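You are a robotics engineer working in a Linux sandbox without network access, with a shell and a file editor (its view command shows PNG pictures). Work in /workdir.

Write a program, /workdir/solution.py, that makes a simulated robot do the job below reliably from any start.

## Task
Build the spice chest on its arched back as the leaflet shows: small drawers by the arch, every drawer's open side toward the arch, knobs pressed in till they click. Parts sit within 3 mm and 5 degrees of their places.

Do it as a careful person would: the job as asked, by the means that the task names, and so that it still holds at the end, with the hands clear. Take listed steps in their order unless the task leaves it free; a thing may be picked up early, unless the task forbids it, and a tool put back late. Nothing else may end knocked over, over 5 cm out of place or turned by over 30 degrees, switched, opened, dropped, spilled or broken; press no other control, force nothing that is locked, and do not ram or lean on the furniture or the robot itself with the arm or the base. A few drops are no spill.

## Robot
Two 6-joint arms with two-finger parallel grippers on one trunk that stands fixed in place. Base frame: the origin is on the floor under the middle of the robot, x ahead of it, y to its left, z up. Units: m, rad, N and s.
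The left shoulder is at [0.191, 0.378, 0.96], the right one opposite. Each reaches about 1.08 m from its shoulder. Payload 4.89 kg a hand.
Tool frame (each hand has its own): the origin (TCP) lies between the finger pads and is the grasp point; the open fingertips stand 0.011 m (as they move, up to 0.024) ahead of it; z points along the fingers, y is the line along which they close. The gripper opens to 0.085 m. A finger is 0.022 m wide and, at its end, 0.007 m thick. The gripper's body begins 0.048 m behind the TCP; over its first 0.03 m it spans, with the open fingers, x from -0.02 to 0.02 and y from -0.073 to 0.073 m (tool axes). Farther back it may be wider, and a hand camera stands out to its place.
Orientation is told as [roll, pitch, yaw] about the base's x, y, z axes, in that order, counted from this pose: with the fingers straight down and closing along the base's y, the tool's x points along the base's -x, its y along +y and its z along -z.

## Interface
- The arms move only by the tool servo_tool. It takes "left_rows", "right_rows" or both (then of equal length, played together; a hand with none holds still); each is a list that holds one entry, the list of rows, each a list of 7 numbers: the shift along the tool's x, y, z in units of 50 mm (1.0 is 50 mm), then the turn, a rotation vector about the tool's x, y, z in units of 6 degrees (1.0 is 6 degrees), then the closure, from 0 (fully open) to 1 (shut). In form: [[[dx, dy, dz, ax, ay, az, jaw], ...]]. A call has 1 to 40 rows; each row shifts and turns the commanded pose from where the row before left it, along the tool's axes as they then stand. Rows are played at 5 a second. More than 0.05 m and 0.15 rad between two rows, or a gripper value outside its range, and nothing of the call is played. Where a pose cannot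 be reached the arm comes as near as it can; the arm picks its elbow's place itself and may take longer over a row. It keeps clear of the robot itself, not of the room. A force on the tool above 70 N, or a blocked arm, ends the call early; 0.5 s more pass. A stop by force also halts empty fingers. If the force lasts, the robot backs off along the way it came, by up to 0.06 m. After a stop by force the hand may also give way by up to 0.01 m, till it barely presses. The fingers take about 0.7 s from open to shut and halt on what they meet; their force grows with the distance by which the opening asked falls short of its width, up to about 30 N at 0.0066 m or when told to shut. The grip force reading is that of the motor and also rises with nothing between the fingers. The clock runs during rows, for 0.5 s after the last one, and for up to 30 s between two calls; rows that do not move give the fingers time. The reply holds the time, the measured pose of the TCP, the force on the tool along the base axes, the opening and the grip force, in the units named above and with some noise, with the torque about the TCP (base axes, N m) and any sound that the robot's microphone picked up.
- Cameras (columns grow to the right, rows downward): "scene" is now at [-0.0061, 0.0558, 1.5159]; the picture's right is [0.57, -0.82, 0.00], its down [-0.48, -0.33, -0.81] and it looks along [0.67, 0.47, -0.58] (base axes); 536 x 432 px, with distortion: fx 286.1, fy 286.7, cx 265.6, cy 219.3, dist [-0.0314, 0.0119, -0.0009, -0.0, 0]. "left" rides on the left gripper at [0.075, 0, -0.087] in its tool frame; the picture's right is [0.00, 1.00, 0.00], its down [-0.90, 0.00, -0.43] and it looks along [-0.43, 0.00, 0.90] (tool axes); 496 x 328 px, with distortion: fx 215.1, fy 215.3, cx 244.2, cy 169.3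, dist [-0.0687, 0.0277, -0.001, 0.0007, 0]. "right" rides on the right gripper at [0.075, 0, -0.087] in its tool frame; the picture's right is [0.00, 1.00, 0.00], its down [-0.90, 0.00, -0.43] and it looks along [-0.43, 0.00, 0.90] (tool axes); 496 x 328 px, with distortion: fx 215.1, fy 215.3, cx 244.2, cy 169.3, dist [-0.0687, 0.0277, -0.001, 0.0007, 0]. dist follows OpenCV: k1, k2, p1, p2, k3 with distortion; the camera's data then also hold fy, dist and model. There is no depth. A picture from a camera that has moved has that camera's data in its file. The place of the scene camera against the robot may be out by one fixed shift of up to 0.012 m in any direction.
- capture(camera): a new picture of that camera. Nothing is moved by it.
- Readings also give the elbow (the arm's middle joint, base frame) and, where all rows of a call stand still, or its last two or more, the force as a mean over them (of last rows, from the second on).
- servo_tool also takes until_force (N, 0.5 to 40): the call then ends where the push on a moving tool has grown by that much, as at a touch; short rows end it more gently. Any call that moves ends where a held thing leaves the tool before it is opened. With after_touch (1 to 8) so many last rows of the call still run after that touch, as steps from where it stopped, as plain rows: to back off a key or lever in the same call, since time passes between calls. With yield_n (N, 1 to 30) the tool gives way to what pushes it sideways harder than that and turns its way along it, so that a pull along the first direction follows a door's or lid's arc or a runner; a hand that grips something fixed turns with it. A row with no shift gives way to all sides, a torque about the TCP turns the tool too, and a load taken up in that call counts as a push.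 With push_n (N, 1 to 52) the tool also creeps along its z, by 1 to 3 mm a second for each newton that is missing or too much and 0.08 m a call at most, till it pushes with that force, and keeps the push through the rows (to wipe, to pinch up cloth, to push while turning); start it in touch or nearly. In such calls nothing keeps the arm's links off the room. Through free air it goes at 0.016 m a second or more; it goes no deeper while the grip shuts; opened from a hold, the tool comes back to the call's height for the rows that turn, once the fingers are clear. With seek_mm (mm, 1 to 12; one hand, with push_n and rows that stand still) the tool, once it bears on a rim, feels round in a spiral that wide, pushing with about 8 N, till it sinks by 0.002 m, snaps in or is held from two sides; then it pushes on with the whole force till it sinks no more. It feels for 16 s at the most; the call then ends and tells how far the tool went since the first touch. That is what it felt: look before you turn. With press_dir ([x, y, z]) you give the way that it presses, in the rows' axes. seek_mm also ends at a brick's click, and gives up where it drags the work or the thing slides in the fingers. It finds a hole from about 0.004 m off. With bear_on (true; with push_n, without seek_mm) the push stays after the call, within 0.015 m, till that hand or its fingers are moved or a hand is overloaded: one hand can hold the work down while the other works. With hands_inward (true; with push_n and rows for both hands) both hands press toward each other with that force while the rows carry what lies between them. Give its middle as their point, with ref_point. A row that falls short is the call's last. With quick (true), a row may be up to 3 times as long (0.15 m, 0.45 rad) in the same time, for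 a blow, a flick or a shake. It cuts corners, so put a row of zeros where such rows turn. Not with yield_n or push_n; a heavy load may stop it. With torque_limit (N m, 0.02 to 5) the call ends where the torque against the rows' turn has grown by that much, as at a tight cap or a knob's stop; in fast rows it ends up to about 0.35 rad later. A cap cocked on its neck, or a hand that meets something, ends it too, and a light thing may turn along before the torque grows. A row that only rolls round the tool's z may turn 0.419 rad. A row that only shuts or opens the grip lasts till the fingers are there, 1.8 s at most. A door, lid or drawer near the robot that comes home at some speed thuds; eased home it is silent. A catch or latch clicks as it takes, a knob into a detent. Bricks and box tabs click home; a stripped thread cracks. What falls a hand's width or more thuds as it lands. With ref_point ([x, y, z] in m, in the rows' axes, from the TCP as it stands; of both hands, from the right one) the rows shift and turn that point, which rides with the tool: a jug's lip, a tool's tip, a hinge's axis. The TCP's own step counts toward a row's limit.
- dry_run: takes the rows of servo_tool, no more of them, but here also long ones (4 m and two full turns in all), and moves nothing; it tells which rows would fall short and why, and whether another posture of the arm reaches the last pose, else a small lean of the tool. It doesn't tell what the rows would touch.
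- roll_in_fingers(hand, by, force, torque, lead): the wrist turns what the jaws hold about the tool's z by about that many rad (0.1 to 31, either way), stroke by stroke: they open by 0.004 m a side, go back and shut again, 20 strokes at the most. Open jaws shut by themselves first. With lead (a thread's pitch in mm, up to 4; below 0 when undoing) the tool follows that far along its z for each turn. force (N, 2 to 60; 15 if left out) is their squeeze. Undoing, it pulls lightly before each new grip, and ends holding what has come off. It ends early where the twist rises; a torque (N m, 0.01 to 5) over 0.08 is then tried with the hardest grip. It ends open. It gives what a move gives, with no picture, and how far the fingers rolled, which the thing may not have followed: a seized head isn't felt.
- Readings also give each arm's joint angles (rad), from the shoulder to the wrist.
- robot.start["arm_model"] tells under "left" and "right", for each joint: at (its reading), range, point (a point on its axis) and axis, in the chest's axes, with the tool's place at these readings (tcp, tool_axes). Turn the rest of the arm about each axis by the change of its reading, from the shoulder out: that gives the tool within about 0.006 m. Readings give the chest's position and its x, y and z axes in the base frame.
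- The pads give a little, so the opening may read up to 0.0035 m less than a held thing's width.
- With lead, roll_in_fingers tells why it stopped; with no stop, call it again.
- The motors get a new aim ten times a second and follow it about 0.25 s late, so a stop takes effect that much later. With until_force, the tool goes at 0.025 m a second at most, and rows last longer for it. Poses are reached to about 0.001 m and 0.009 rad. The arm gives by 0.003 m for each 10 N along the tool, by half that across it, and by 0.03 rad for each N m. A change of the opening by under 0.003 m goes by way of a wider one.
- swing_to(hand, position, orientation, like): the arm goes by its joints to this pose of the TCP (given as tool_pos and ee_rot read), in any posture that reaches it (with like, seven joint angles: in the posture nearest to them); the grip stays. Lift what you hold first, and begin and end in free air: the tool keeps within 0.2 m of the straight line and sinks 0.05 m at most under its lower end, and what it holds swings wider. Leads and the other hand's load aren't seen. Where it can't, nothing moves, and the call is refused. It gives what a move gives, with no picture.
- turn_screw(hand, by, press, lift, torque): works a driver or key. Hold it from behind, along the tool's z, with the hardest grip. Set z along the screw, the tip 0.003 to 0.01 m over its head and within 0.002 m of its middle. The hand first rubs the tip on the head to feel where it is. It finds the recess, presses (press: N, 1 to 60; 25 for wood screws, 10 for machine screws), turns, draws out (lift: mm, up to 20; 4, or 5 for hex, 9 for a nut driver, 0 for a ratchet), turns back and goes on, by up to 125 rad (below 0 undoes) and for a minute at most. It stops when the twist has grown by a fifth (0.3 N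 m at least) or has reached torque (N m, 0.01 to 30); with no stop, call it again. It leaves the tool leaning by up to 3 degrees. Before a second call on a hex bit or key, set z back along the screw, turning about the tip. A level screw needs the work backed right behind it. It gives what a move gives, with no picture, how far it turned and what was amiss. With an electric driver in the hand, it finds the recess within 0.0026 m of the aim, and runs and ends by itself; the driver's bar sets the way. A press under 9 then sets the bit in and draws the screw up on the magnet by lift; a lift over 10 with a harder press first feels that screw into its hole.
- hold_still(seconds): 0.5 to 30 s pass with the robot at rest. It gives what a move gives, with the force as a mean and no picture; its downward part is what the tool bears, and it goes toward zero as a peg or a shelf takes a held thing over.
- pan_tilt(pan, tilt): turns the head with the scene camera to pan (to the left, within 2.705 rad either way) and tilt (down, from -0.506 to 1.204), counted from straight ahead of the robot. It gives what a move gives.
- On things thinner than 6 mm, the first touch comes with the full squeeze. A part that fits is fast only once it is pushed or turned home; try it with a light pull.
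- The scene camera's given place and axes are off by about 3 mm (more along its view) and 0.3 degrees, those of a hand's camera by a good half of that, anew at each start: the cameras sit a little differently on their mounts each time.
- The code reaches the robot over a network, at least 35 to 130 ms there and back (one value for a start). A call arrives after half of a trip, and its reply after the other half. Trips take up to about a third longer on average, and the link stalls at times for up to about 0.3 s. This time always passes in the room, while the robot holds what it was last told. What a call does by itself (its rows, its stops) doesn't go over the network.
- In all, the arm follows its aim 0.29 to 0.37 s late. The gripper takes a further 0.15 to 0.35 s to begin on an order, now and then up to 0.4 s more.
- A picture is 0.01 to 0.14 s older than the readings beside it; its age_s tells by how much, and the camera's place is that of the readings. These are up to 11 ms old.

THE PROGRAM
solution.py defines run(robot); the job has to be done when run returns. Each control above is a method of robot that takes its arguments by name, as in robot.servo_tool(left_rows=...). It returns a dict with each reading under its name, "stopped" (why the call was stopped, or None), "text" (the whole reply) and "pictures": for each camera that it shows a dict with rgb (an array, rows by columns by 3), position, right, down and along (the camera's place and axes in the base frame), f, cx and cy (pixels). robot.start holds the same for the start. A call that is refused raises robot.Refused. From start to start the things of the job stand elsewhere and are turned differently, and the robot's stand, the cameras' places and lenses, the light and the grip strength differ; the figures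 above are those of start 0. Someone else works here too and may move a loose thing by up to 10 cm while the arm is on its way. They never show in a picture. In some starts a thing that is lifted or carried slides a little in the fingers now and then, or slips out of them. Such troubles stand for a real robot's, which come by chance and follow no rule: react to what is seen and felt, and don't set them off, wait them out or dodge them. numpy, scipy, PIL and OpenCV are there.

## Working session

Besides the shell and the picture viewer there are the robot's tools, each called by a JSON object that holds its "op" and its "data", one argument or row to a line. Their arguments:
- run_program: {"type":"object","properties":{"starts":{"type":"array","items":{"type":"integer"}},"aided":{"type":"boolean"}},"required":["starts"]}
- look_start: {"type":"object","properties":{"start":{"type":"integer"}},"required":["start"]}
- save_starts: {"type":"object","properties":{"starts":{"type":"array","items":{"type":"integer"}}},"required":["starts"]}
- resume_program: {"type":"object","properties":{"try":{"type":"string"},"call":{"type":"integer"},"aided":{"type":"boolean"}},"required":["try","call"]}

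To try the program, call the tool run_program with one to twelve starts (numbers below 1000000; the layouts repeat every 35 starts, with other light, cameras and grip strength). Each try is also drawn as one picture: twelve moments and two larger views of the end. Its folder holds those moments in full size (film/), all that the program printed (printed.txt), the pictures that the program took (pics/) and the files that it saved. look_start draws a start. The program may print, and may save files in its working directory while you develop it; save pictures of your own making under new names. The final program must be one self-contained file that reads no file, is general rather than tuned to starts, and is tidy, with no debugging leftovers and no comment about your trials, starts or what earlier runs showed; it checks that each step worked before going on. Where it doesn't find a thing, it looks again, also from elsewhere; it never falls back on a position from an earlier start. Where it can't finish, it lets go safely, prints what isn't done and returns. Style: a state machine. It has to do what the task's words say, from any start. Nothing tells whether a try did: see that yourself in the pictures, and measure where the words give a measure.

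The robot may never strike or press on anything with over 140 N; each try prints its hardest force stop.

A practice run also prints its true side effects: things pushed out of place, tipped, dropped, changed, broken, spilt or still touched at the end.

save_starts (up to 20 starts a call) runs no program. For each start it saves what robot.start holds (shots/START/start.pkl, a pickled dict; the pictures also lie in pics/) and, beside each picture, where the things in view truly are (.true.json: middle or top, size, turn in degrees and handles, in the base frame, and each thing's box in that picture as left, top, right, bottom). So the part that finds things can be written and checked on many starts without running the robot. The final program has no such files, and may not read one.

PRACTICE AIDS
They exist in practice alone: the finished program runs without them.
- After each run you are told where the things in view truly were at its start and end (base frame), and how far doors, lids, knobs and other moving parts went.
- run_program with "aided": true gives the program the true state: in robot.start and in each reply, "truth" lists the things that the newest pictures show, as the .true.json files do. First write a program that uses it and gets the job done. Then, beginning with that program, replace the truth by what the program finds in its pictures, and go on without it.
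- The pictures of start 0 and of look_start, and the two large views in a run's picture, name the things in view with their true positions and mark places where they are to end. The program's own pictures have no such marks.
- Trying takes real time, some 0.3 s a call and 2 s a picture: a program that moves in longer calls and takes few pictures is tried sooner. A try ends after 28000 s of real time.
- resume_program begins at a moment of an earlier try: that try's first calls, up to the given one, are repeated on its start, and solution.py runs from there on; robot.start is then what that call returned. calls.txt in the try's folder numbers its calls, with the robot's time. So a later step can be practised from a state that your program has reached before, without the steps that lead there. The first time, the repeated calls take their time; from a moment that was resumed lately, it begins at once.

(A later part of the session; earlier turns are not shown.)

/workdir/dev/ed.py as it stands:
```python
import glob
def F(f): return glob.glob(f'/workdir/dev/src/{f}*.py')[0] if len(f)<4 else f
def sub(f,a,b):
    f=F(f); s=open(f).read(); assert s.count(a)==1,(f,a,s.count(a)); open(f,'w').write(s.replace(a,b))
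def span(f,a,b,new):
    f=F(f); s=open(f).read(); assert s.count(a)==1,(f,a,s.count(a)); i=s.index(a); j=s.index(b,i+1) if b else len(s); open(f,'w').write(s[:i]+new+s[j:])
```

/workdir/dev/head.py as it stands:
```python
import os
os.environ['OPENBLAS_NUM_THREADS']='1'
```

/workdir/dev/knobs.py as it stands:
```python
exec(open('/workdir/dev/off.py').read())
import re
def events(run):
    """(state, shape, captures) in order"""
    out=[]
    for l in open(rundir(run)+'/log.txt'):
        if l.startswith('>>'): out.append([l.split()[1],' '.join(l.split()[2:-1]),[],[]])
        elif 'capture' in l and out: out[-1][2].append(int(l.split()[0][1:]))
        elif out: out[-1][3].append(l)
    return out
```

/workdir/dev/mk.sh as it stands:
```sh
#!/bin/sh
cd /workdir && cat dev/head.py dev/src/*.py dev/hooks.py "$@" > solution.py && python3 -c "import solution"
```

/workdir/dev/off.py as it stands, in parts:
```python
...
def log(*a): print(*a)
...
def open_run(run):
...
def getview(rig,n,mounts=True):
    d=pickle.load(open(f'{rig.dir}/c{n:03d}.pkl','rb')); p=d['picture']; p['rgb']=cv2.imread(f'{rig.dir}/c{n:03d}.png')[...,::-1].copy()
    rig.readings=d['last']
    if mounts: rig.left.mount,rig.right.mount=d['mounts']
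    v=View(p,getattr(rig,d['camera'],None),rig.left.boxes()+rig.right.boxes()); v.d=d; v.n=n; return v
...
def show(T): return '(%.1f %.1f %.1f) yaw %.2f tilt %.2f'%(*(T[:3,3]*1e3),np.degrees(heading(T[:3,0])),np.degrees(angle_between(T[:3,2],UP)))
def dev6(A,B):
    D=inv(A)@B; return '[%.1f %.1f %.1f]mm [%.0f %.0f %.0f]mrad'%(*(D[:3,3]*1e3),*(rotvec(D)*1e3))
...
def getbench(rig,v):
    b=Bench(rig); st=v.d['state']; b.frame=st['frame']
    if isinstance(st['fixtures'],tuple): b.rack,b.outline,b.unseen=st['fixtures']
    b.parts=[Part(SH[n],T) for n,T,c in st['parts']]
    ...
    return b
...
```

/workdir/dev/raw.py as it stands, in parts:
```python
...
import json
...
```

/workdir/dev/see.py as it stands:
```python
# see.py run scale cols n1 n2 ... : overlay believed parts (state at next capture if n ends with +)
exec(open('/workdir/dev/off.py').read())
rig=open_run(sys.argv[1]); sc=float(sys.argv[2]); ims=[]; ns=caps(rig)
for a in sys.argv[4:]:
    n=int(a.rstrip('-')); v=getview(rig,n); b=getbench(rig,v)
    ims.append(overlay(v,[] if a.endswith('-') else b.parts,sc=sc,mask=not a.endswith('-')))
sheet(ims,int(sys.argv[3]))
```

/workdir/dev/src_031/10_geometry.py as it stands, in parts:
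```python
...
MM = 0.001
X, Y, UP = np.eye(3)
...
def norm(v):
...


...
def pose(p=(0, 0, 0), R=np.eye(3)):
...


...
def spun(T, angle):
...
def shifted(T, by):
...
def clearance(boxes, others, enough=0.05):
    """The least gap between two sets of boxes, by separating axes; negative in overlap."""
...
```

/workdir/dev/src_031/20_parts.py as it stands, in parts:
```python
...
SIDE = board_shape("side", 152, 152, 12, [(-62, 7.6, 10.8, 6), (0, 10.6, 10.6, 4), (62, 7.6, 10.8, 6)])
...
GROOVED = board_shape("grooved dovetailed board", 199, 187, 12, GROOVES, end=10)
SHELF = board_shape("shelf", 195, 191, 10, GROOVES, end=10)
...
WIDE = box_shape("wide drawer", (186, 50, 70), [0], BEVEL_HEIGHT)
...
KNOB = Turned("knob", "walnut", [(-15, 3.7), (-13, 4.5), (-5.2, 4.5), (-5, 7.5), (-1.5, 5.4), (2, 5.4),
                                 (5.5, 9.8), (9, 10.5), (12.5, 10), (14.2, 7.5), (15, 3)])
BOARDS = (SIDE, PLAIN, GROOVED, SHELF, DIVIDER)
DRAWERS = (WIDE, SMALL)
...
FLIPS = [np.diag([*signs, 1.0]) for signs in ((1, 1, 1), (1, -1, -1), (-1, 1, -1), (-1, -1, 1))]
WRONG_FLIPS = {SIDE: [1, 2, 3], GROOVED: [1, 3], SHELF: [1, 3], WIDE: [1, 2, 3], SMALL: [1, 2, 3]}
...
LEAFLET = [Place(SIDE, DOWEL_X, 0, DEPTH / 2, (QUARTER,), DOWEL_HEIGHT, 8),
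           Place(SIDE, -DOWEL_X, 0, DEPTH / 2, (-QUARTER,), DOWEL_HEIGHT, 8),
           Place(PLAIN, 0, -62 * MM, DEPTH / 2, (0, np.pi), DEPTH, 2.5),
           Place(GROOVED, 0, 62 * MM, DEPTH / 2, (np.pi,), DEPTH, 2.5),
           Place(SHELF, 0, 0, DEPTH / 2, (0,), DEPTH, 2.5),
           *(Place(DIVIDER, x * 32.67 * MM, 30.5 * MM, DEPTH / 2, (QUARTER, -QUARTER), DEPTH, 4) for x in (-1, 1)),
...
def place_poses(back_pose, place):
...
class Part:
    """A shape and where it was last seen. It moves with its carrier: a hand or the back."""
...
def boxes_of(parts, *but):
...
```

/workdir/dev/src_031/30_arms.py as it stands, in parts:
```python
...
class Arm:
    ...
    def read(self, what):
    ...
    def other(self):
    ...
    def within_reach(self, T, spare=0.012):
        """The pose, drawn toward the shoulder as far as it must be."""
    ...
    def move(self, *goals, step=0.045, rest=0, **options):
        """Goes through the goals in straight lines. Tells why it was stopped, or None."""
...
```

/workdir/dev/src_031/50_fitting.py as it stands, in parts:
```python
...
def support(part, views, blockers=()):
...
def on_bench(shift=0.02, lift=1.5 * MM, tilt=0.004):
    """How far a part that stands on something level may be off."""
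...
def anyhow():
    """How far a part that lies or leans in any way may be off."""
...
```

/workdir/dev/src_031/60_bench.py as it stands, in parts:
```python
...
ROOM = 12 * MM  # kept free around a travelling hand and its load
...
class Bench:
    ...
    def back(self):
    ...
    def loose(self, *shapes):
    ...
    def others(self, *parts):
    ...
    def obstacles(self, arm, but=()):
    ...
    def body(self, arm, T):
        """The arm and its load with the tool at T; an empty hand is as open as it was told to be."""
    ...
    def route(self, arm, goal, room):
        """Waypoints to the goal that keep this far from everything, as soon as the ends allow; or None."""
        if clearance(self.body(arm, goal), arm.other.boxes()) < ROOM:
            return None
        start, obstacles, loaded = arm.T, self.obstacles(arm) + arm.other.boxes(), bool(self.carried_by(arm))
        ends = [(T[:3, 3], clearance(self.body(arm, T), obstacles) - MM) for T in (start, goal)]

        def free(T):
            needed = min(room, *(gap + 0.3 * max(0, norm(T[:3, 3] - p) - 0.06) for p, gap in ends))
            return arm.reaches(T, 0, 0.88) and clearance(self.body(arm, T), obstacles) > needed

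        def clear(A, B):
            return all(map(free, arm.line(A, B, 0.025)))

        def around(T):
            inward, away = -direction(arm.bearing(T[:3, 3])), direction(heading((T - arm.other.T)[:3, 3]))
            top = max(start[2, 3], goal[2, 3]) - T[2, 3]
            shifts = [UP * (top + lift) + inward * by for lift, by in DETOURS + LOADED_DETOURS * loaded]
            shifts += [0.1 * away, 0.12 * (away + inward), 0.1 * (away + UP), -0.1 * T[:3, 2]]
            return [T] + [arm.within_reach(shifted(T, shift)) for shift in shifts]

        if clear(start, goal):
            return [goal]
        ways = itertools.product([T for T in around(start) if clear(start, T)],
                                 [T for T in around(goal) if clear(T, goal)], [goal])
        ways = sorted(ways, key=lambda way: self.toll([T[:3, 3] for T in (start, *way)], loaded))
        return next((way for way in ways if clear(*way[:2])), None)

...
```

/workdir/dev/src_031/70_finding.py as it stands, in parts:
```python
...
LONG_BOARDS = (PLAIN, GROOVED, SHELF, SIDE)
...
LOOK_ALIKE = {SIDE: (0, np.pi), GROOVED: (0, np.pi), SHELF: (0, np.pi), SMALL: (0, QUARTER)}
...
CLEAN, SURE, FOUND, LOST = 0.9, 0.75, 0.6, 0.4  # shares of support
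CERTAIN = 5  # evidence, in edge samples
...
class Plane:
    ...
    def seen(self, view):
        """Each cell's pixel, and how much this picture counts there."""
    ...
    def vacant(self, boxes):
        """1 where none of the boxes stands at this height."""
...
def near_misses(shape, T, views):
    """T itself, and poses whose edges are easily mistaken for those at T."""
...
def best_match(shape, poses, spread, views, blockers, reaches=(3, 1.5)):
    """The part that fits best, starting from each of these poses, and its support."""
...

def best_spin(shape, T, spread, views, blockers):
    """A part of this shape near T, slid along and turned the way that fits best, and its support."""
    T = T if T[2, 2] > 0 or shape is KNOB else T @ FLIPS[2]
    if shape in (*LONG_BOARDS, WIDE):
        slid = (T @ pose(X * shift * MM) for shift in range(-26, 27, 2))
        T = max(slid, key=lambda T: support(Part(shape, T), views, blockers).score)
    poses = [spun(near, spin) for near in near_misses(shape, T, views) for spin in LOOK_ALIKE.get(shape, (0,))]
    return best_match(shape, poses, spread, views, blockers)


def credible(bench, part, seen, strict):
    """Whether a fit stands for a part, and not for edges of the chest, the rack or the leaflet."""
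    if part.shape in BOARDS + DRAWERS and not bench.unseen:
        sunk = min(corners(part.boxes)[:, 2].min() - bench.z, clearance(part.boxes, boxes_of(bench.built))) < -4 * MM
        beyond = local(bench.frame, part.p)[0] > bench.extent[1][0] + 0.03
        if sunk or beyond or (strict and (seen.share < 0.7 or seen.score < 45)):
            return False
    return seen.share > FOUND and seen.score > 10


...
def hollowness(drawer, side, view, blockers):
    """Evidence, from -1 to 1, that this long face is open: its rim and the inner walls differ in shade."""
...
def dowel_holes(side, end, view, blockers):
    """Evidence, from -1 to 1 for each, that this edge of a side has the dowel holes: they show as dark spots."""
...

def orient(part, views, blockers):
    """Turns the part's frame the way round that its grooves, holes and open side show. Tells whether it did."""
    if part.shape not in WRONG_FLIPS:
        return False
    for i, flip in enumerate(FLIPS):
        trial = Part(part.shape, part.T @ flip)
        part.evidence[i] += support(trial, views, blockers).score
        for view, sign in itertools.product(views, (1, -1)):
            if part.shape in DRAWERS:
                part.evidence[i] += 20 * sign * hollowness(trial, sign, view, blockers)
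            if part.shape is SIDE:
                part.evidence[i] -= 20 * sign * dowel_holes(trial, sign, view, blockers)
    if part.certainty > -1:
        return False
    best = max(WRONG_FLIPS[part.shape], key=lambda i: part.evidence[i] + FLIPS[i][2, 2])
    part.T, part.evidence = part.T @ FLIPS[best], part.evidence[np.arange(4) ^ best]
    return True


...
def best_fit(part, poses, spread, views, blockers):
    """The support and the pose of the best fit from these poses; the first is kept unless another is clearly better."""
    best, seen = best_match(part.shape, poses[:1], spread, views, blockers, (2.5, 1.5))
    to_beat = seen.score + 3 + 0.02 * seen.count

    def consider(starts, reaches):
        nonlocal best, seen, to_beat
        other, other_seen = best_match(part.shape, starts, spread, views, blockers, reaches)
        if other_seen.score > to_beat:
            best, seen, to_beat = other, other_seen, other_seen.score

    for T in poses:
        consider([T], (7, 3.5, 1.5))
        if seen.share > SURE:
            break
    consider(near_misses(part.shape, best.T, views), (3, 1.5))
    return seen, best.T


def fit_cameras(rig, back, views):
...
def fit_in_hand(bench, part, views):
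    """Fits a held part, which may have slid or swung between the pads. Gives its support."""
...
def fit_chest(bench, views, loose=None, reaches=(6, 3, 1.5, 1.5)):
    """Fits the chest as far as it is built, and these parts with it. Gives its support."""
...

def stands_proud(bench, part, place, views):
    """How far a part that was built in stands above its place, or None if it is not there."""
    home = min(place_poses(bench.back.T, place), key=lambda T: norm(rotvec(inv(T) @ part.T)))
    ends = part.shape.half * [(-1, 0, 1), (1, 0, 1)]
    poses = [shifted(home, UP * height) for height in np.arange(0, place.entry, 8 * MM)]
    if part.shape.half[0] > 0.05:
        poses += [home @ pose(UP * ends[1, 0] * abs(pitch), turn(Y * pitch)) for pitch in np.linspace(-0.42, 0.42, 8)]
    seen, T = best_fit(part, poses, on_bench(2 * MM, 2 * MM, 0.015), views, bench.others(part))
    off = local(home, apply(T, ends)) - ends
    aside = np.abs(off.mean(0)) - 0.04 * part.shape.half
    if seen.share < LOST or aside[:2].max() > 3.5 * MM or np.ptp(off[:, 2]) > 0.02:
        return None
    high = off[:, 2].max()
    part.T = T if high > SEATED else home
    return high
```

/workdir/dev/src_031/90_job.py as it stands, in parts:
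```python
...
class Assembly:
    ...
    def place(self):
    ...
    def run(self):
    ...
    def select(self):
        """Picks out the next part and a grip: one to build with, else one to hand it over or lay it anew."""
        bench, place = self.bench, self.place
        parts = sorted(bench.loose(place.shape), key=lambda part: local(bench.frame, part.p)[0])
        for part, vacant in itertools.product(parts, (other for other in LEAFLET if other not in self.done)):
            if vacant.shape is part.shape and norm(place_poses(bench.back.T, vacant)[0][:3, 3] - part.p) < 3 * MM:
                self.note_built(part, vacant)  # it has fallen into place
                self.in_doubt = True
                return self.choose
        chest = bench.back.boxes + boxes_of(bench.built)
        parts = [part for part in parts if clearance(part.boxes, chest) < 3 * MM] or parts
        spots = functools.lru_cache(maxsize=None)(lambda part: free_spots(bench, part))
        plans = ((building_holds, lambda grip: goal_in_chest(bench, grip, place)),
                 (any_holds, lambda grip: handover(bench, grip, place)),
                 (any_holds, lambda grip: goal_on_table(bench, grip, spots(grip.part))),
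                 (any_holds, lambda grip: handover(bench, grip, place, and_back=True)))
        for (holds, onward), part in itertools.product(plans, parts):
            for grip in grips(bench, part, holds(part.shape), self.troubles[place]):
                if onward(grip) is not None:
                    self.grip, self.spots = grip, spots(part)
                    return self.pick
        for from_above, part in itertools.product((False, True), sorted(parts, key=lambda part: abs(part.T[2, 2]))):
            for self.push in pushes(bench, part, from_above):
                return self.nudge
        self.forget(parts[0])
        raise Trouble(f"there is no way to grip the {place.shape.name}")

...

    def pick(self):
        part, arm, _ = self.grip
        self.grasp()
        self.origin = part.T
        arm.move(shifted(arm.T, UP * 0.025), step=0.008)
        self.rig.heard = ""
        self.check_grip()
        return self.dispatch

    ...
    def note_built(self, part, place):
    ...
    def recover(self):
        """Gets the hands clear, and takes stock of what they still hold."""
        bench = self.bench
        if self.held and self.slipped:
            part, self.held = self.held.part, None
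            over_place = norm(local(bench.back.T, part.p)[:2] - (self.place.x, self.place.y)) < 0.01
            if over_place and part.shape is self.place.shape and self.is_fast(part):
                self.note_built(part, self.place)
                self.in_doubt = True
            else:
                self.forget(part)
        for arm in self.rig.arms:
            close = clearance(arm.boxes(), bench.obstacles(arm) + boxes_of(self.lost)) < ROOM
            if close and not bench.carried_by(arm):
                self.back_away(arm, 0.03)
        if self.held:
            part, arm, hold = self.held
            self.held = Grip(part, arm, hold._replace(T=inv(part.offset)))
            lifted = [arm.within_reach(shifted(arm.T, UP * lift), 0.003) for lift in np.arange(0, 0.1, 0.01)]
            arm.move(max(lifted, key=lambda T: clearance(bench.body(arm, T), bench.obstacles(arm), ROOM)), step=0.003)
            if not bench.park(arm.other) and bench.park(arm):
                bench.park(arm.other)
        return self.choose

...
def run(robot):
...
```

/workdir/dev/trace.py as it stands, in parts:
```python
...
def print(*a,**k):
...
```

```bash
cd /workdir; cat > /tmp/e.py <<'E'
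exec(open('dev/ed.py').read())
span('70','def best_spin(','def credible(','''def slid_along(shape, T, views, blockers):
    """T, shifted along a long part to where its ends and grooves fit best; the one is easily taken for the other."""
    if shape not in (*LONG_BOARDS, WIDE):
        return T
    slid = (T @ pose(X * shift * MM) for shift in range(-26, 27, 2))
    return max(slid, key=lambda T: support(Part(shape, T), views, blockers).score)


def best_spin(shape, T, spread, views, blockers):
    """A part of this shape near T, slid along and turned the way that fits best, and its support."""
    T = T if T[2, 2] > 0 or shape is KNOB else T @ FLIPS[2]
    ways = [slid_along(shape, spun(T, spin), views, blockers) for spin in LOOK_ALIKE.get(shape, (0,))]
    return best_match(shape, [near for way in ways for near in near_misses(shape, way, views)], spread, views, blockers)


''')
span('70','def orient(','    if part.certainty > -1:','''def ways_round(part, views, blockers):
    """The evidence that the part's grooves, holes and open side give for each way round that it may be."""
    evidence = np.zeros(len(FLIPS))
    for i, flip in enumerate(FLIPS):
        trial = Part(part.shape, part.T @ flip)
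        evidence[i] = support(trial, views, blockers).score
        for view, sign in itertools.product(views, (1, -1)):
            if part.shape in DRAWERS:
                evidence[i] += 20 * sign * hollowness(trial, sign, view, blockers)
            if part.shape is SIDE:
                evidence[i] -= 20 * sign * dowel_holes(trial, sign, view, blockers)
    return evidence


def orient(part, views, blockers):
    """Turns the part's frame the way round that all views so far speak for. Tells whether it did."""
    if part.shape not in WRONG_FLIPS:
        return False
    part.evidence += ways_round(part, views, blockers)
''')
sub('70','''    consider(near_misses(part.shape, best.T, views), (3, 1.5))
''','''    consider(near_misses(part.shape, best.T, views), (3, 1.5))
    if seen.share < CLEAN:
        consider([slid_along(part.shape, best.T, views, blockers)], (3, 1.5))
''')
sub('70','''    """How far a part that was built in stands above its place, or None if it is not there."""
''','''    """How far a part that was built in stands above its place; None if it is not there, or has its grooves outward."""
''')
sub('70','''        return None
    high = off[:, 2].max()
''','''        return None
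    if part.shape in (SIDE, GROOVED, SHELF):
        evidence = ways_round(Part(part.shape, T), views, bench.others(part))
        if evidence[3] > evidence[0] + 6 * CERTAIN:
            return None
    high = off[:, 2].max()
''')
sub('90','''            if vacant.shape is part.shape and norm(place_poses(bench.back.T, vacant)[0][:3, 3] - part.p) < 3 * MM:
                self.note_built(part, vacant)  # it has fallen into place
''','''            if has_fallen_into(bench, part, vacant):
                self.note_built(part, vacant)
''')
sub('70','''def stands_proud(''','''def has_fallen_into(bench, part, place):
    """Whether a loose part sits in this place; which way round a drawer is no longer shows there."""
    homes = [T for T in place_poses(bench.back.T, place) if part.shape in DRAWERS or T[:3, 1] @ part.T[:3, 1] > 0.9]
    return part.shape is place.shape and any(norm(T[:3, 3] - part.p) < 3 * MM for T in homes)


def stands_proud(''')
sub('90','''        self.origin = part.T
        arm.move(shifted(arm.T, UP * 0.025), step=0.008)
''','''        self.origin = part.T
        arm.move(shifted(arm.T, UP * 0.025), step=0.008)
        if clearance(part.boxes, boxes_of(self.bench.built)) < 3 * MM:
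            self.lift_clear()
''')
sub('90','''    def pick(self):''','''    def lift_clear(self):
        """Raises the held part till there is room around it."""
        bench, arm = self.bench, self.held.arm
        lifted = [arm.within_reach(shifted(arm.T, UP * lift), 0.003) for lift in np.arange(0, 0.1, 0.01)]
        arm.move(max(lifted, key=lambda T: clearance(bench.body(arm, T), bench.obstacles(arm), ROOM)), step=0.003)

    def pick(self):''')
sub('90','''            lifted = [arm.within_reach(shifted(arm.T, UP * lift), 0.003) for lift in np.arange(0, 0.1, 0.01)]
            arm.move(max(lifted, key=lambda T: clearance(bench.body(arm, T), bench.obstacles(arm), ROOM)), step=0.003)
''','''            self.lift_clear()
''')
E
python3 /tmp/e.py; cat > /tmp/t1.py <<'E'
exec(open('/workdir/dev/off.py').read())
rig=open_run('031_start93')
vs=[getview(rig,n) for n in (63,65,67)]; b=getbench(rig,vs[-1])
b2=getbench(rig,getview(rig,69))
p=[p for p in b2.parts if p.shape is SIDE and abs(p.T[2,2])<.5][0]
r=best_spin(SIDE,p.T,anyhow(),vs,b.others()+b.rack); print('spin',show(r[0].T),r[1],r[1].score)
v=getview(rig,104); b=getbench(rig,v); p=[p for p in b.parts if p.shape is SIDE and abs(p.T[2,2])<.5][0]
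s,T=best_fit(p,[p.T],on_bench(4*MM,.5*MM),[v],b.others(p)+b.rack); print('last look',s,dev6(p.T,T))
for ns in ((111,112),(123,125,127)):
    vs=[getview(rig,n) for n in ns]; b=getbench(rig,vs[-1]); p=[p for p in b.parts if p.carrier in rig.arms][0]; T=p.T
    t=time.time(); s=fit_in_hand(b,p,vs); print(ns,s,dev6(T,p.T),time.time()-t,ways_round(p,vs,b.others(p)))
E
python3 /tmp/t1.py; ls runs/031_start93/*.job | head -30
```

```text
spin (705.1 247.4 758.2) yaw 88.00 tilt 89.54 Support(share=0.73354284772306, count=664) 188.27245088811182
last look Support(share=0.6725272294459715, count=151) [0.6 -0.1 -0.5]mm [0 -1 -1]mrad
(111, 112) Support(share=0.8018361613264379, count=268) [16.9 -6.4 -0.1]mm [2 -3 115]mrad 0.4386613368988037 [ 94.29 142.    94.62 142.07]
(123, 125, 127) Support(share=0.8391245876527527, count=383) [17.9 -0.0 0.2]mm [-0 1 -4]mrad 0.6629283428192139 [169.03 232.64 129.03 272.58]
runs/031_start93/s042_choose.job
runs/031_start93/s050_choose.job
runs/031_start93/s057_carry.job
runs/031_start93/s057_dispatch.job
runs/031_start93/s058_recover.job
runs/031_start93/s060_choose.job
runs/031_start93/s067_choose.job
runs/031_start93/s073_dispatch.job
runs/031_start93/s084_carry.job
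runs/031_start93/s084_dispatch.job
runs/031_start93/s100_check.job
runs/031_start93/s102_choose.job
runs/031_start93/s1036_recover.job
runs/031_start93/s1038_choose.job
runs/031_start93/s1045_carry.job
runs/031_start93/s1045_choose.job
runs/031_start93/s1045_dispatch.job
runs/031_start93/s108_dispatch.job
runs/031_start93/s1120_recover.job
runs/031_start93/s1122_choose.job
runs/031_start93/s1122_dispatch.job
runs/031_start93/s1126_choose.job
runs/031_start93/s118_carry.job
runs/031_start93/s118_dispatch.job
runs/031_start93/s154_check.job
runs/031_start93/s156_choose.job
runs/031_start93/s162_carry.job
runs/031_start93/s162_dispatch.job
runs/031_start93/s232_recover.job
runs/031_start93/s234_choose.job
```

```bash
cd /workdir; cat dev/exp_lying.py; echo "RESUME='/workdir/runs/031_start93/s154_check.job'" > dev/exp_r.py; sh dev/mk.sh dev/trace.py dev/exp_r.py; sed -n 150,158p runs/031_start93/calls.txt
```

```text
import glob
RESUME=sorted(glob.glob('/workdir/runs/024_start40/s*_choose.job'))[-1]
_choose=Assembly.choose
def choose(s):
    Assembly.choose=_choose; s.rig.readings=s.rig.robot.last={k:v for k,v in s.rig.robot.start.items() if k!='pictures'}
    M,C,T=pickle.load(open('/workdir/dev/c75.pkl','rb'))
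    for a,m,c in zip(s.rig.arms,M,C): a.mount,a.cast=m,c
    s.bench.back.T=T; s.bench.frame=at_height(s.bench.frame,T[2,3]-BACK_THICKNESS); s.rig.heard=''; s.troubles=Counter()
    pl=min((p for p in s.done if p.shape is KNOB),key=lambda p:norm(s.done[p].p[:2]-(.736,-.114)))
    s.forget(s.done.pop(pl)); s.clicked={p for p in s.done.values() if p.shape is KNOB}
    return s.choose
Assembly.choose=choose
150 261.7 s capture
151 263.6 s servo_tool
152 265.4 s servo_tool
153 267.0 s servo_tool
154 269.0 s servo_tool
155 269.1 s capture
156 269.2 s capture
157 274.5 s servo_tool
158 274.6 s capture
```

{"op": "resume_program", "data": {
  "try": "031_start93",
  "call": 154,
  "aided": true
}}

```text
start 93: the program ran to its end; ended at 1008 s after 393 calls; force stops 0; side effects: none; picture: runs/032_start93/film.png
truly, at the start (base frame, m): arched chest back middle [0.874, 0.014, 0.75], turned -30.0 degrees; chest side middle [0.705, 0.262, 0.781], turned -180.0 degrees; chest side middle [0.75, 0.262, 0.781], turned -180.0 degrees; plain dovetailed board middle [0.795, 0.262, 0.781], turned -90.0 degrees; grooved dovetailed board middle [0.84, 0.262, 0.781], turned -90.0 degrees; chest shelf board middle [0.885, 0.262, 0.781], turned -90.0 degrees; chest divider middle [0.93, 0.307, 0.781], turned 0.0 degrees; chest divider middle [0.93, 0.217, 0.781], turned 0.0 degrees; wide spice drawer middle [0.706, -0.283, 0.775], turned -93.0 degrees; small spice drawer middle [0.804, -0.178, 0.775], turned -99.0 degrees; small spice drawer middle [0.828, -0.293, 0.775], turned -142.0 degrees; small spice drawer middle [0.822, -0.425, 0.775], turned 155.0 degrees; walnut drawer knob middle [0.987, -0.178, 0.755], turned -165.0 degrees; walnut drawer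 knob middle [0.859, -0.207, 0.748], turned 94.0 degrees; walnut drawer knob middle [0.98, -0.263, 0.755], turned 155.0 degrees; walnut drawer knob middle [0.956, -0.31, 0.755], turned 43.0 degrees
truly, at the end (base frame, m): arched chest back middle [0.797, 0.013, 0.75], turned -29.0 degrees; chest side middle [0.701, 0.047, 0.784], turned -29.0 degrees; chest side middle [0.875, -0.051, 0.784], turned 150.0 degrees; plain dovetailed board middle [0.758, -0.056, 0.784], turned -29.0 degrees; grooved dovetailed board middle [0.819, 0.053, 0.784], turned -29.0 degrees; chest shelf board middle [0.788, -0.002, 0.784], turned -29.0 degrees; chest divider middle [0.831, 0.008, 0.784], turned -29.0 degrees; chest divider middle [0.775, 0.041, 0.784], turned 150.0 degrees; wide spice drawer middle [0.772, -0.028, 0.784], turned -29.0 degrees; small spice drawer middle [0.746, 0.057, 0.784], turned -29.0 degrees; small spice drawer middle [0.804, 0.026, 0.784], turned -29.0 degrees; small spice drawer middle [0.861, -0.007, 0.784], turned -30.0 degrees; walnut drawer knob middle [0.772, -0.028, 0.824], turned -171.0 degrees; walnut drawer knob middle [0.746, 0.057, 0.824], turned 49.0 degrees; walnut drawer knob middle [0.804, 0.026, 0.824], turned 147.0 degrees; walnut drawer knob middle [0.861, -0.007, 0.824], turned 35.0 degrees
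pick: the fingers did not close on the small drawer
The spice chest is built.
```

```bash
cd /workdir; grep -v '^  #' runs/032_start93/log.txt | head -40; grep -B12 -A14 '^!! pick' runs/032_start93/log.txt | cut -c1-220
```

```text
>> check plain dovetailed board cpu1
   sits side None [-0.2 -0.8 0.1]mm [-5 2 -1]mrad sup 0.81 334 chest 0.93
>> choose plain dovetailed board cpu1
>> inspect plain dovetailed board cpu1
   sits side 0.5 [-0.2 0.3 0.5]mm [0 -0 4]mrad sup 0.97 944 chest 0.89
   sits side None [-0.4 -0.6 0.1]mm [0 -1 -1]mrad sup 0.74 764 chest 0.89
>> choose side cpu2
>> survey side cpu2
   found side (702.0 48.7 781.8) yaw 60.53 tilt 0.38
   orient flip False [   0.   -356.37 -158.84 -197.65] (702.0 48.7 781.8) yaw 60.53 tilt 0.38
>> choose side cpu13
>> select side cpu13
>> pick side cpu13
   grasped side left cost 0.00 (701.3 49.1 781.8) yaw 60.62 tilt 0.24 w 0.012 [0.1 0.5 0.0]mm [-0 -0 -0]mrad sup 0.88 127
>> dispatch side cpu13
>> carry side cpu13
>> align side cpu13
   at [-0.4 0.7 30.1]mm [-1 5 -1]mrad slid [0.2 -0.2 1.7]mm [-2 -0 -3]mrad chest (788.8 -0.5 748.8) yaw -29.55  sup 0.96 361 0.93 671
   orient flip False [   0.   -499.14 -232.86 -266.36] (702.7 48.9 814.0) yaw -119.58 tilt 0.28
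>> enter side cpu13
   h [0.1 -0.6 3.8]mm [-4 -5 -3]mrad 
   at [-0.8 -0.3 3.8]mm [-6 -6 -6]mrad slid [-0.1 -0.2 1.7]mm [-3 -1 -3]mrad chest (788.5 -0.6 748.9) yaw -29.36  sup 0.94 259 0.89 225
>> slide_home side cpu13
   h [-0.9 -0.2 0.0]mm [-6 -1 -4]mrad 
   h [-0.8 -0.1 0.0]mm [-6 -1 -4]mrad *
>> check plain dovetailed board cpu13
   sits side 0.3 [-0.8 0.0 0.2]mm [5 -1 -4]mrad sup 0.94 414 chest 0.94
>> choose plain dovetailed board cpu14
>> select plain dovetailed board cpu14
>> pick plain dovetailed board cpu14
   grasped plain dovetailed board left cost 0.00 (795.1 262.1 780.6) yaw 89.87 tilt 0.17 w 0.0121 [0.1 0.3 -0.0]mm [-0 -0 -1]mrad sup 0.86 132
>> dispatch plain dovetailed board cpu14
>> carry plain dovetailed board cpu14
>> align plain dovetailed board cpu14
   at [0.6 -0.4 87.1]mm [-13 -3 4]mrad slid [-0.1 -0.3 0.2]mm [-13 -1 -4]mrad chest (788.6 -0.6 748.9) yaw -29.47  sup 0.87 397 0.89 1339
>> enter plain dovetailed board cpu14
   h [1.2 0.2 69.9]mm [-4 -3 4]mrad *
   at [1.0 0.6 74.5]mm [16 1 8]mrad slid [-0.3 -0.1 0.4]mm [-1 -2 1]mrad chest (788.6 -0.4 748.7) yaw -29.33  sup 0.88 245 0.84 751
   h [-0.8 0.6 62.9]mm [-4 0 -2]mrad *
   at [-0.3 0.3 62.7]mm [-6 3 -1]mrad slid [-0.3 -0.1 0.3]mm [-3 1 1]mrad chest (788.9 -0.9 748.8) yaw -29.35  sup 0.88 257 0.84 740
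>> check small drawer cpu22
  #348 capture left
  #349 capture right
   sits small dr -0.8 [0.2 -0.3 -0.9]mm [7 4 -1]mrad sup 0.78 169 chest 0.85
>> choose small drawer cpu22
>> select small drawer cpu22
>> pick small drawer cpu22
  #350 t657.3 r726 Rx12 [0.8282,-0.4307,0.8685] [0.002,0.139,-0.455] F[-0.1,-0.3,1.2] w0.0687   
  #351 capture right
  #352 t658.8 r728 Rx3 [0.8271,-0.4272,0.8389] [-0.002,0.145,-0.438] F[-0.4,-1.1,-0.2] w0.0687   
  #353 t660.6 r729 Rx5 [0.825,-0.4259,0.8185] [0.002,0.14,-0.438] F[-0.1,-0.2,0.4] w0.0687 {'until_force': 8}  
  #354 t662.7 r731 Rx2 [0.825,-0.4259,0.8185] [0.002,0.14,-0.438] F[-0.01,-0.22,0.06] w0.0   
!! pick: the fingers did not close on the small drawer
>> recover small drawer cpu22
  #355 t664.3 r731 Rx2 [0.825,-0.4259,0.8185] [0.002,0.14,-0.438] F[0.08,0.0,0.09] w0.0129   
  #356 t666.3 r733 Rx6 [0.8287,-0.4282,0.8733] [0.002,0.138,-0.438] F[-0.3,0.2,-0.5] w0.0129   
>> choose small drawer cpu22
>> survey small drawer cpu22
  #357 t668.2 r734 Rx6 [0.7747,-0.4096,0.928] [0.003,-0.428,-0.305] F[1.0,-0.5,-1.1] w0.0848   
  #358 capture right
  #359 t670.5 r736 Rx7 [0.8247,-0.4245,0.9358] [0.005,-0.073,0.389] F[-0.5,1.0,0.4] w0.0848   
  #360 capture right
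  #361 t672.8 r738 Rx7 [0.7998,-0.4715,0.9272] [-0.004,-0.429,1.1] F[-0.6,-0.3,-0.2] w0.0848   
  #362 capture right
   found small drawer (751.9 -465.6 774.6) yaw 153.55 tilt 0.09
   orient flip False [   0.   -140.42 -145.48   -0.66] (751.9 -465.6 774.6) yaw 153.55 tilt 0.09
>> choose small drawer cpu24
```

```bash
cd /workdir; cp runs/031_start93/first.pkl runs/031_start93/cast.pkl runs/032_start93/ 2>/dev/null; python3 dev/see.py 032_start93 1.5 2 351 358
```

```text
(no output)
```

View /workdir/v/a.png

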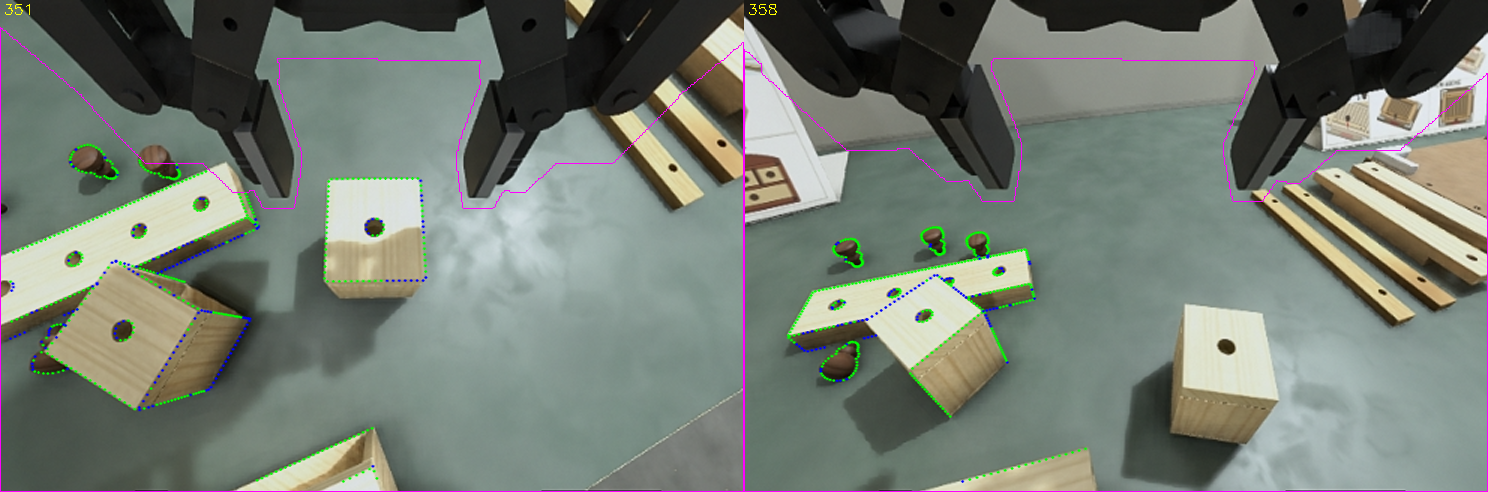

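```bash
cd /workdir; cp -r dev/src dev/src_032; head -5 dev/ev_survey.py dev/ev_true.py dev/ev_false.py; cat dev/ev_true.py; cat dev/lay.txt
```

```text
==> dev/ev_survey.py <==
"""replays identify on the recorded survey views; compares with the truth"""
exec(open('/workdir/dev/knobs.py').read())
NAME={SIDE:'chest side',PLAIN:'plain',GROOVED:'grooved',SHELF:'chest shelf',DIVIDER:'chest divider',WIDE:'wide',SMALL:'small',KNOB:'walnut',BLOCK:'zzz'}
YAW={SIDE:-90,GROOVED:180,SHELF:0,WIDE:0,SMALL:0}
def sil(p,vs,bl):

==> dev/ev_true.py <==
"""support of the parts found in dev runs, in the views that they were found in"""
exec(open('/workdir/dev/off.py').read())
import re
def one(run):
    rig=open_run(run[5:]); L=open(run+'/log.txt').read(); out=[]; C=caps(rig)

==> dev/ev_false.py <==
"""false finds: pretends that one of each shape is missing, in the survey views of 029_start79"""
exec(open('/workdir/dev/raw.py').read())
rig=raw_open('029_start79'); ns=sorted(rig.pics)
f=[f for f in sorted(glob.glob('runs/025_start44/s*_choose.job')) if len(getjob(f).done)==10][-1]; job=getjob(f); b=job.bench; b.rig=rig
back=Part(BACK,flat_pose(.832,-.044,.749,np.radians(-104))@pose((0,-.017,0))); vs=[raw_view(rig,n) for n in ns if 7<n<30]
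"""support of the parts found in dev runs, in the views that they were found in"""
exec(open('/workdir/dev/off.py').read())
import re
def one(run):
    rig=open_run(run[5:]); L=open(run+'/log.txt').read(); out=[]; C=caps(rig)
    for k,m in enumerate(re.finditer(r'>> survey(.*?)>> ',L,re.S)):
        ns=[]
        for l in m.group(1).split('\n'):
            a=re.match(r'  #(\d+) capture',l)
            if a: ns.append(int(a.group(1)))
            a=re.match(r'   found (.*) \((.*)\) yaw .* tilt (.*)',l)
            if a and [n for n in C if n>ns[-1]]:
                b=getbench(rig,getview(rig,[n for n in C if n>ns[-1]][0])); q=np.array(a.group(2).split(),float)*MM
                p=[p for p in b.parts if norm(p.p-q)<2*MM]
                if not p: continue
                p=p[0]; bl=b.others(p)+b.rack; near=closest([getview(rig,n) for n in ns[-6:]],p.p); s=support(p,near,bl)
                out.append((a.group(1),run[5:],ns[-1],not(k==0 and '>> locate' in L),float(a.group(3)),s.share,s.count,[(round(x.share,2),x.count) for x in (support(p,[v],bl) for v in near)],clearance(p.boxes[:1],b.others(p))*1e3))
    return out
if __name__=='__main__':
    import multiprocessing as mp
    R=[r for o in mp.Pool(2).imap(one,[f[:-8] for f in sorted(glob.glob('runs/02[3-8]*/log.txt'))]) for r in o]
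    pickle.dump(R,open('dev/true.pkl','wb'))
    for n in sorted({r[0] for r in R}):
        a=np.array([(r[5],r[6]) for r in R if r[0]==n and not r[3]])
        if len(a): print(n,len(a),'share',np.sort(a[:,0])[:4],np.median(a[:,0]).round(2),'count',np.sort(a[:,1])[:3])
    for r in sorted(R):
        if r[3] and r[0]!='knob': print('%s %s %d %s tilt %.0f %.2f %d %s clear %.1f'%r)
runs/027_start70 runs/024_start36 runs/024_start37 runs/024_start38 runs/024_start39 runs/024_start40 runs/025_start41 runs/023_start42 runs/025_start43 runs/025_start44 runs/023_start45 runs/025_start46 runs/023_start47 runs/024_start48 runs/025_start49 runs/024_start50 runs/025_start51 runs/024_start52 runs/025_start53 runs/024_start54 runs/023_start55 runs/025_start56 runs/025_start57 runs/025_start58 runs/025_start59 runs/024_start60 runs/027_start61 runs/027_start62 runs/023_start28 runs/024_start64 runs/023_start30 runs/027_start66 runs/027_start67 runs/023_start33 runs/023_start34# notes (dev)
```

```bash
cd /workdir
cat > dev/ev_slide.py <<'E'
"""does the lengthwise scan in best_fit ever take over in recorded good runs?"""
exec(open('/workdir/dev/off.py').read())
import re
_sl=slid_along
def both(p,f):
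    global slid_along
    T0=p.T; slid_along=lambda s,T,v,b:T; a=f(); Ta=p.T; p.T=T0; slid_along=_sl; c=f(); return a,c,Ta,p.T
def one(run):
    rig=open_run(run[5:]); L=open(run+'/log.txt').read(); out=[]; n=0
    for m in re.finditer(r'>> (pick|hand_over|align|enter|check|inspect) (.*?)(?=>> )',L,re.S):
        st=m.group(1); cs=[int(n) for n in re.findall(r'#(\d+) capture',m.group(2))]
        groups=[cs[i:i+2] for i in range(0,min(len(cs),4),2)] if st=='enter' else [cs]
        for g in groups:
            if not g: continue
            vs=[getview(rig,k) for k in g]; b=getbench(rig,vs[-1])
            if st=='pick':
                arm=vs[-1].arm; ps=[min(b.loose(*BOARDS,*DRAWERS,KNOB),key=lambda p:norm((p.p-arm.T[:3,3])[:2]))]
            elif st in('check','inspect'): fit_chest(b,vs); ps=b.built if st=='inspect' else [p for p in b.built if any(p.shape.name.startswith(x) for x in re.findall(r'sits (\S+)',m.group(2)))]
            else: ps=[p for p in b.parts if p.carrier in rig.arms]
            for p in ps:
                if p.shape not in (*LONG_BOARDS,WIDE): continue
                def f():
                    if st=='pick': s,p.T=best_fit(p,[p.T],on_bench(4*MM,.5*MM),vs,b.others(p)+b.rack); return s
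                    if st in('check','inspect'):
                        pl=min((q for q in LEAFLET if q.shape is p.shape),key=lambda q:norm(place_poses(b.back.T,q)[0][:3,3]-p.p)); return stands_proud(b,p,pl,vs)
                    return fit_in_hand(b,p,vs)
                a,c,Ta,Tc=both(p,f); n+=1
                if norm((Ta-Tc)[:3,3])>1*MM or c is None: out.append(f'{run} {st} {g} {p.shape.name} {a} {c} {dev6(Ta,Tc)}')
    return out+[f'{run} n={n}']
if __name__=='__main__':
    import multiprocessing as mp
    for o in mp.Pool(2).imap(one,sys.argv[1:]): print('\n'.join(o),flush=True)
E
time python3 dev/ev_slide.py runs/031_start{79,86,87,88,89,90,91,92,94,95,96} runs/027_start* 2>&1 | cut -c1-260
```

```text
runs/031_start79 n=33
runs/031_start86 n=38
runs/031_start87 n=31
runs/031_start88 n=32
runs/031_start89 n=32
runs/031_start90 n=32
runs/031_start91 n=32
runs/031_start92 inspect [488, 490, 492] grooved dovetailed board 0.003048150998522646 0.0038367547470630967 [2.1 -0.1 0.8]mm [3 -0 1]mrad
runs/031_start92 n=33
runs/031_start94 n=31
runs/031_start95 n=32
runs/031_start96 n=33
runs/027_start61 inspect [148, 150, 152] side 0.003536953742643713 0.001895562337067551 [3.9 0.1 -3.1]mm [0 6 -3]mrad
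runs/027_start61 n=40
runs/027_start62 n=37
runs/027_start66 n=32
runs/027_start67 n=39
runs/027_start70 n=36
real	1m36.495s
user	2m58.571s
sys	0m1.531s
```

```bash
cd /workdir; grep -v '^  #' runs/031_start92/log.txt | head -12; grep -v '^  #' runs/031_start92/log.txt | tail -22; grep -v '^  #' runs/027_start61/log.txt | grep -B8 -A12 '>> inspect' | head -50
```

```text
>> locate side cpu1
   found arched back (821.7 44.6 747.1) yaw 68.19 tilt 0.08
>> calibrate side cpu2
!! calibrate: the views of the back do not agree
>> locate side cpu3
   found arched back (817.0 54.5 752.3) yaw 68.13 tilt 0.22
>> calibrate side cpu4
>> survey side cpu5
   found grooved dovetailed board (789.9 312.0 780.9) yaw 89.94 tilt 0.03
   orient flip False [  0.   -81.92  -0.37 -81.59] (789.9 312.0 780.9) yaw 89.94 tilt 0.03
   found side (700.0 312.2 781.0) yaw 89.89 tilt 0.02
   orient flip False [   0.   -216.2  -112.06 -104.19] (700.0 312.2 781.0) yaw 89.89 tilt 0.02
>> check None cpu37
   sits knob 0.0 [0.1 0.8 -0.0]mm [0 0 0]mrad sup 0.86 60 chest 0.65
>> choose None cpu37
>> inspect None cpu37
   sits side 0.3 [0.4 0.1 0.3]mm [-2 0 -0]mrad sup 0.79 495 chest 0.73
   sits side 0.4 [-0.4 -0.4 0.2]mm [8 2 -4]mrad sup 0.79 438 chest 0.73
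   sits plain do 0.4 [1.5 -0.3 0.3]mm [2 1 -5]mrad sup 0.67 391 chest 0.73
   sits grooved  3.4 [0.3 0.5 3.3]mm [18 -2 2]mrad sup 0.78 533 chest 0.73
   sits shelf 0.1 [-0.4 0.3 0.1]mm [-1 0 1]mrad sup 0.73 417 chest 0.73
   sits divider 0.3 [-1.7 1.4 0.3]mm [-3 -2 -1]mrad sup 0.70 91 chest 0.73
   sits divider -1.0 [-0.3 0.0 -1.0]mm [0 1 5]mrad sup 0.75 114 chest 0.73
   sits small dr -0.8 [0.6 -0.3 -0.9]mm [3 -1 -0]mrad sup 0.86 194 chest 0.73
   sits small dr -0.6 [0.8 0.2 -0.8]mm [4 -6 -0]mrad sup 0.88 196 chest 0.73
   sits small dr -0.5 [0.2 -0.2 -0.7]mm [6 -6 2]mrad sup 0.87 214 chest 0.73
   sits wide dra 0.5 [0.5 1.4 0.1]mm [7 -4 2]mrad sup 0.87 471 chest 0.73
   sits knob 0.1 [0.3 0.6 0.1]mm [1 0 0]mrad sup 0.90 112 chest 0.73
   sits knob 0.1 [-0.0 0.8 0.1]mm [-0 1 -0]mrad sup 0.92 114 chest 0.73
   sits knob 0.0 [0.1 0.0 0.0]mm [-0 -0 0]mrad sup 0.94 112 chest 0.73
   sits knob -0.4 [-0.5 0.7 -0.4]mm [-0 -0 0]mrad sup 0.90 102 chest 0.73
>> choose None cpu40
>> withdraw None cpu40
!! The spice chest is built.
   h [0.3 1.1 4.7]mm [2 -2 1]mrad 
   at [1.3 1.2 4.0]mm [14 14 4]mrad slid [1.7 0.7 -0.5]mm [32 14 -2]mrad chest (747.3 -8.1 745.8) yaw 13.11 t sup 0.63 236 0.53 237
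>> slide_home side cpu19
   h [1.4 1.1 -0.9]mm [16 14 3]mrad 
   h [1.5 1.1 -0.9]mm [16 14 3]mrad *
>> check plain dovetailed board cpu19
   sits side 3.1 [-0.1 0.0 2.2]mm [21 -12 1]mrad sup 0.75 329 chest 0.72
>> choose plain dovetailed board cpu19
>> inspect plain dovetailed board cpu19
   sits side 0.2 [-0.1 0.3 0.2]mm [1 0 0]mrad sup 0.97 915 chest 0.89
   sits side 0.2 [-0.4 -0.5 0.1]mm [3 1 3]mrad sup 0.82 520 chest 0.89
>> choose plain dovetailed board cpu20
>> press plain dovetailed board cpu20
!! press: the side does not go all the way down
>> recover plain dovetailed board cpu21
>> choose plain dovetailed board cpu21
>> inspect plain dovetailed board cpu21
   sits side -0.2 [-0.1 -0.2 -0.2]mm [0 -0 2]mrad sup 0.97 1026 chest 0.93
   sits side -0.1 [-0.3 -0.1 -0.1]mm [1 -1 5]mrad sup 0.91 678 chest 0.93
>> choose plain dovetailed board cpu22
>> press plain dovetailed board cpu22
!! press: the side does not go all the way down
>> recover plain dovetailed board cpu22
>> choose plain dovetailed board cpu22
>> inspect plain dovetailed board cpu22
   sits side 0.1 [-0.1 -0.2 0.0]mm [1 -1 1]mrad sup 0.97 889 chest 0.92
   sits side 0.0 [-0.3 -0.0 -0.0]mm [-1 -1 3]mrad sup 0.86 404 chest 0.92
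>> choose plain dovetailed board cpu23
>> press plain dovetailed board cpu23
!! press: the side does not go all the way down
>> recover plain dovetailed board cpu23
>> choose plain dovetailed board cpu23
>> inspect plain dovetailed board cpu23
   sits side -0.0 [0.0 -0.1 -0.0]mm [0 -0 1]mrad sup 0.94 914 chest 0.87
   sits side 2.8 [-5.2 -0.1 2.5]mm [-1 -4 4]mrad sup 0.77 547 chest 0.87
>> choose plain dovetailed board cpu23
>> press plain dovetailed board cpu24
!! press: the side does not go all the way down
>> recover plain dovetailed board cpu24
>> choose plain dovetailed board cpu24
>> inspect plain dovetailed board cpu24
   sits side -0.2 [-0.1 -0.3 -0.2]mm [1 -1 3]mrad sup 0.92 1027 chest 0.80
   sits side -0.1 [-0.3 -0.1 -0.2]mm [1 -1 4]mrad sup 0.87 679 chest 0.80
>> choose plain dovetailed board cpu25
>> press plain dovetailed board cpu25
!! press: the side does not go all the way down
>> recover plain dovetailed board cpu25
>> choose plain dovetailed board cpu25
>> inspect plain dovetailed board cpu25
   sits side 0.1 [-0.0 -0.2 0.0]mm [1 -0 1]mrad sup 0.97 887 chest 0.90
```

```bash
cd /workdir; cat dev/ev_calib.py; grep -n 'capture\|>> \(locate\|calib\|survey\)' runs/031_start92/log.txt | head -34 | awk '{printf "%s %s %s; ",$2,$3,$4}'; grep -h 'sits knob' runs/031_start*/log.txt | awk '{print $NF}' | sort -n | uniq -c | head -20 | tr '\n' ' '
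```

```text
exec(open('/workdir/dev/off.py').read())
import re
def calib_views(run):
    rig=open_run(run[5:]); L=open(rig.dir+'/log.txt').read()
    m=re.search(r'>> calibrate.*?>> (survey|recover|locate)',L,re.S); ns=[int(n) for n in re.findall(r'#(\d+) capture',m.group(0))]
    vs=[getview(rig,n,False) for n in ns]; return rig,vs,getbench(rig,vs[0])
if __name__=='__main__':
  for run in sys.argv[1:]:
    rig,vs,b=calib_views(run); back=b.back
    tr=[[t for t in v.d['truth'] or [] if 'back' in t['name']] for v in vs]; tr=[t[0] for t in tr if t]
    key=[k for k in tr[0] if k in('middle','pos','position','centre')][0] if tr else None
    fit({back:on_bench(lift=.01,tilt=.001)},vs,reaches=(8,5,3,1.5,1.5),calibrate=rig.arms)
    print(run[5:],'z %.1f'%(back.p[2]*1e3),' '.join('%.2f'%support(back,[v]).share for v in vs),'all %.2f'%support(back,vs).share,'moved',np.ptp([t[key] for t in tr],axis=0)*1e3 if tr else '',[(a.mount[:3,3]*1e3).round(1) for a in rig.arms])
locate side cpu1; #1 capture scene; #3 capture left; #5 capture right; calibrate side cpu2; #7 capture left; #9 capture left; #12 capture left; #14 capture left; #17 capture right; #19 capture right; #21 capture right; #23 capture right; locate side cpu3; #26 capture scene; #28 capture left; #30 capture right; calibrate side cpu4; #33 capture left; #35 capture left; #37 capture left; #39 capture left; #42 capture right; #44 capture right; #46 capture right; #48 capture right; survey side cpu5; #51 capture left; #53 capture left; #55 capture left; #57 capture right; #59 capture right; #61 capture right; #63 capture right;       1 0.61       2 0.65       1 0.66       2 0.68       2 0.69       9 0.70       6 0.71      13 0.72      12 0.73      11 0.74      16 0.75       5 0.76       4 0.78       4 0.80       4 0.82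 
```

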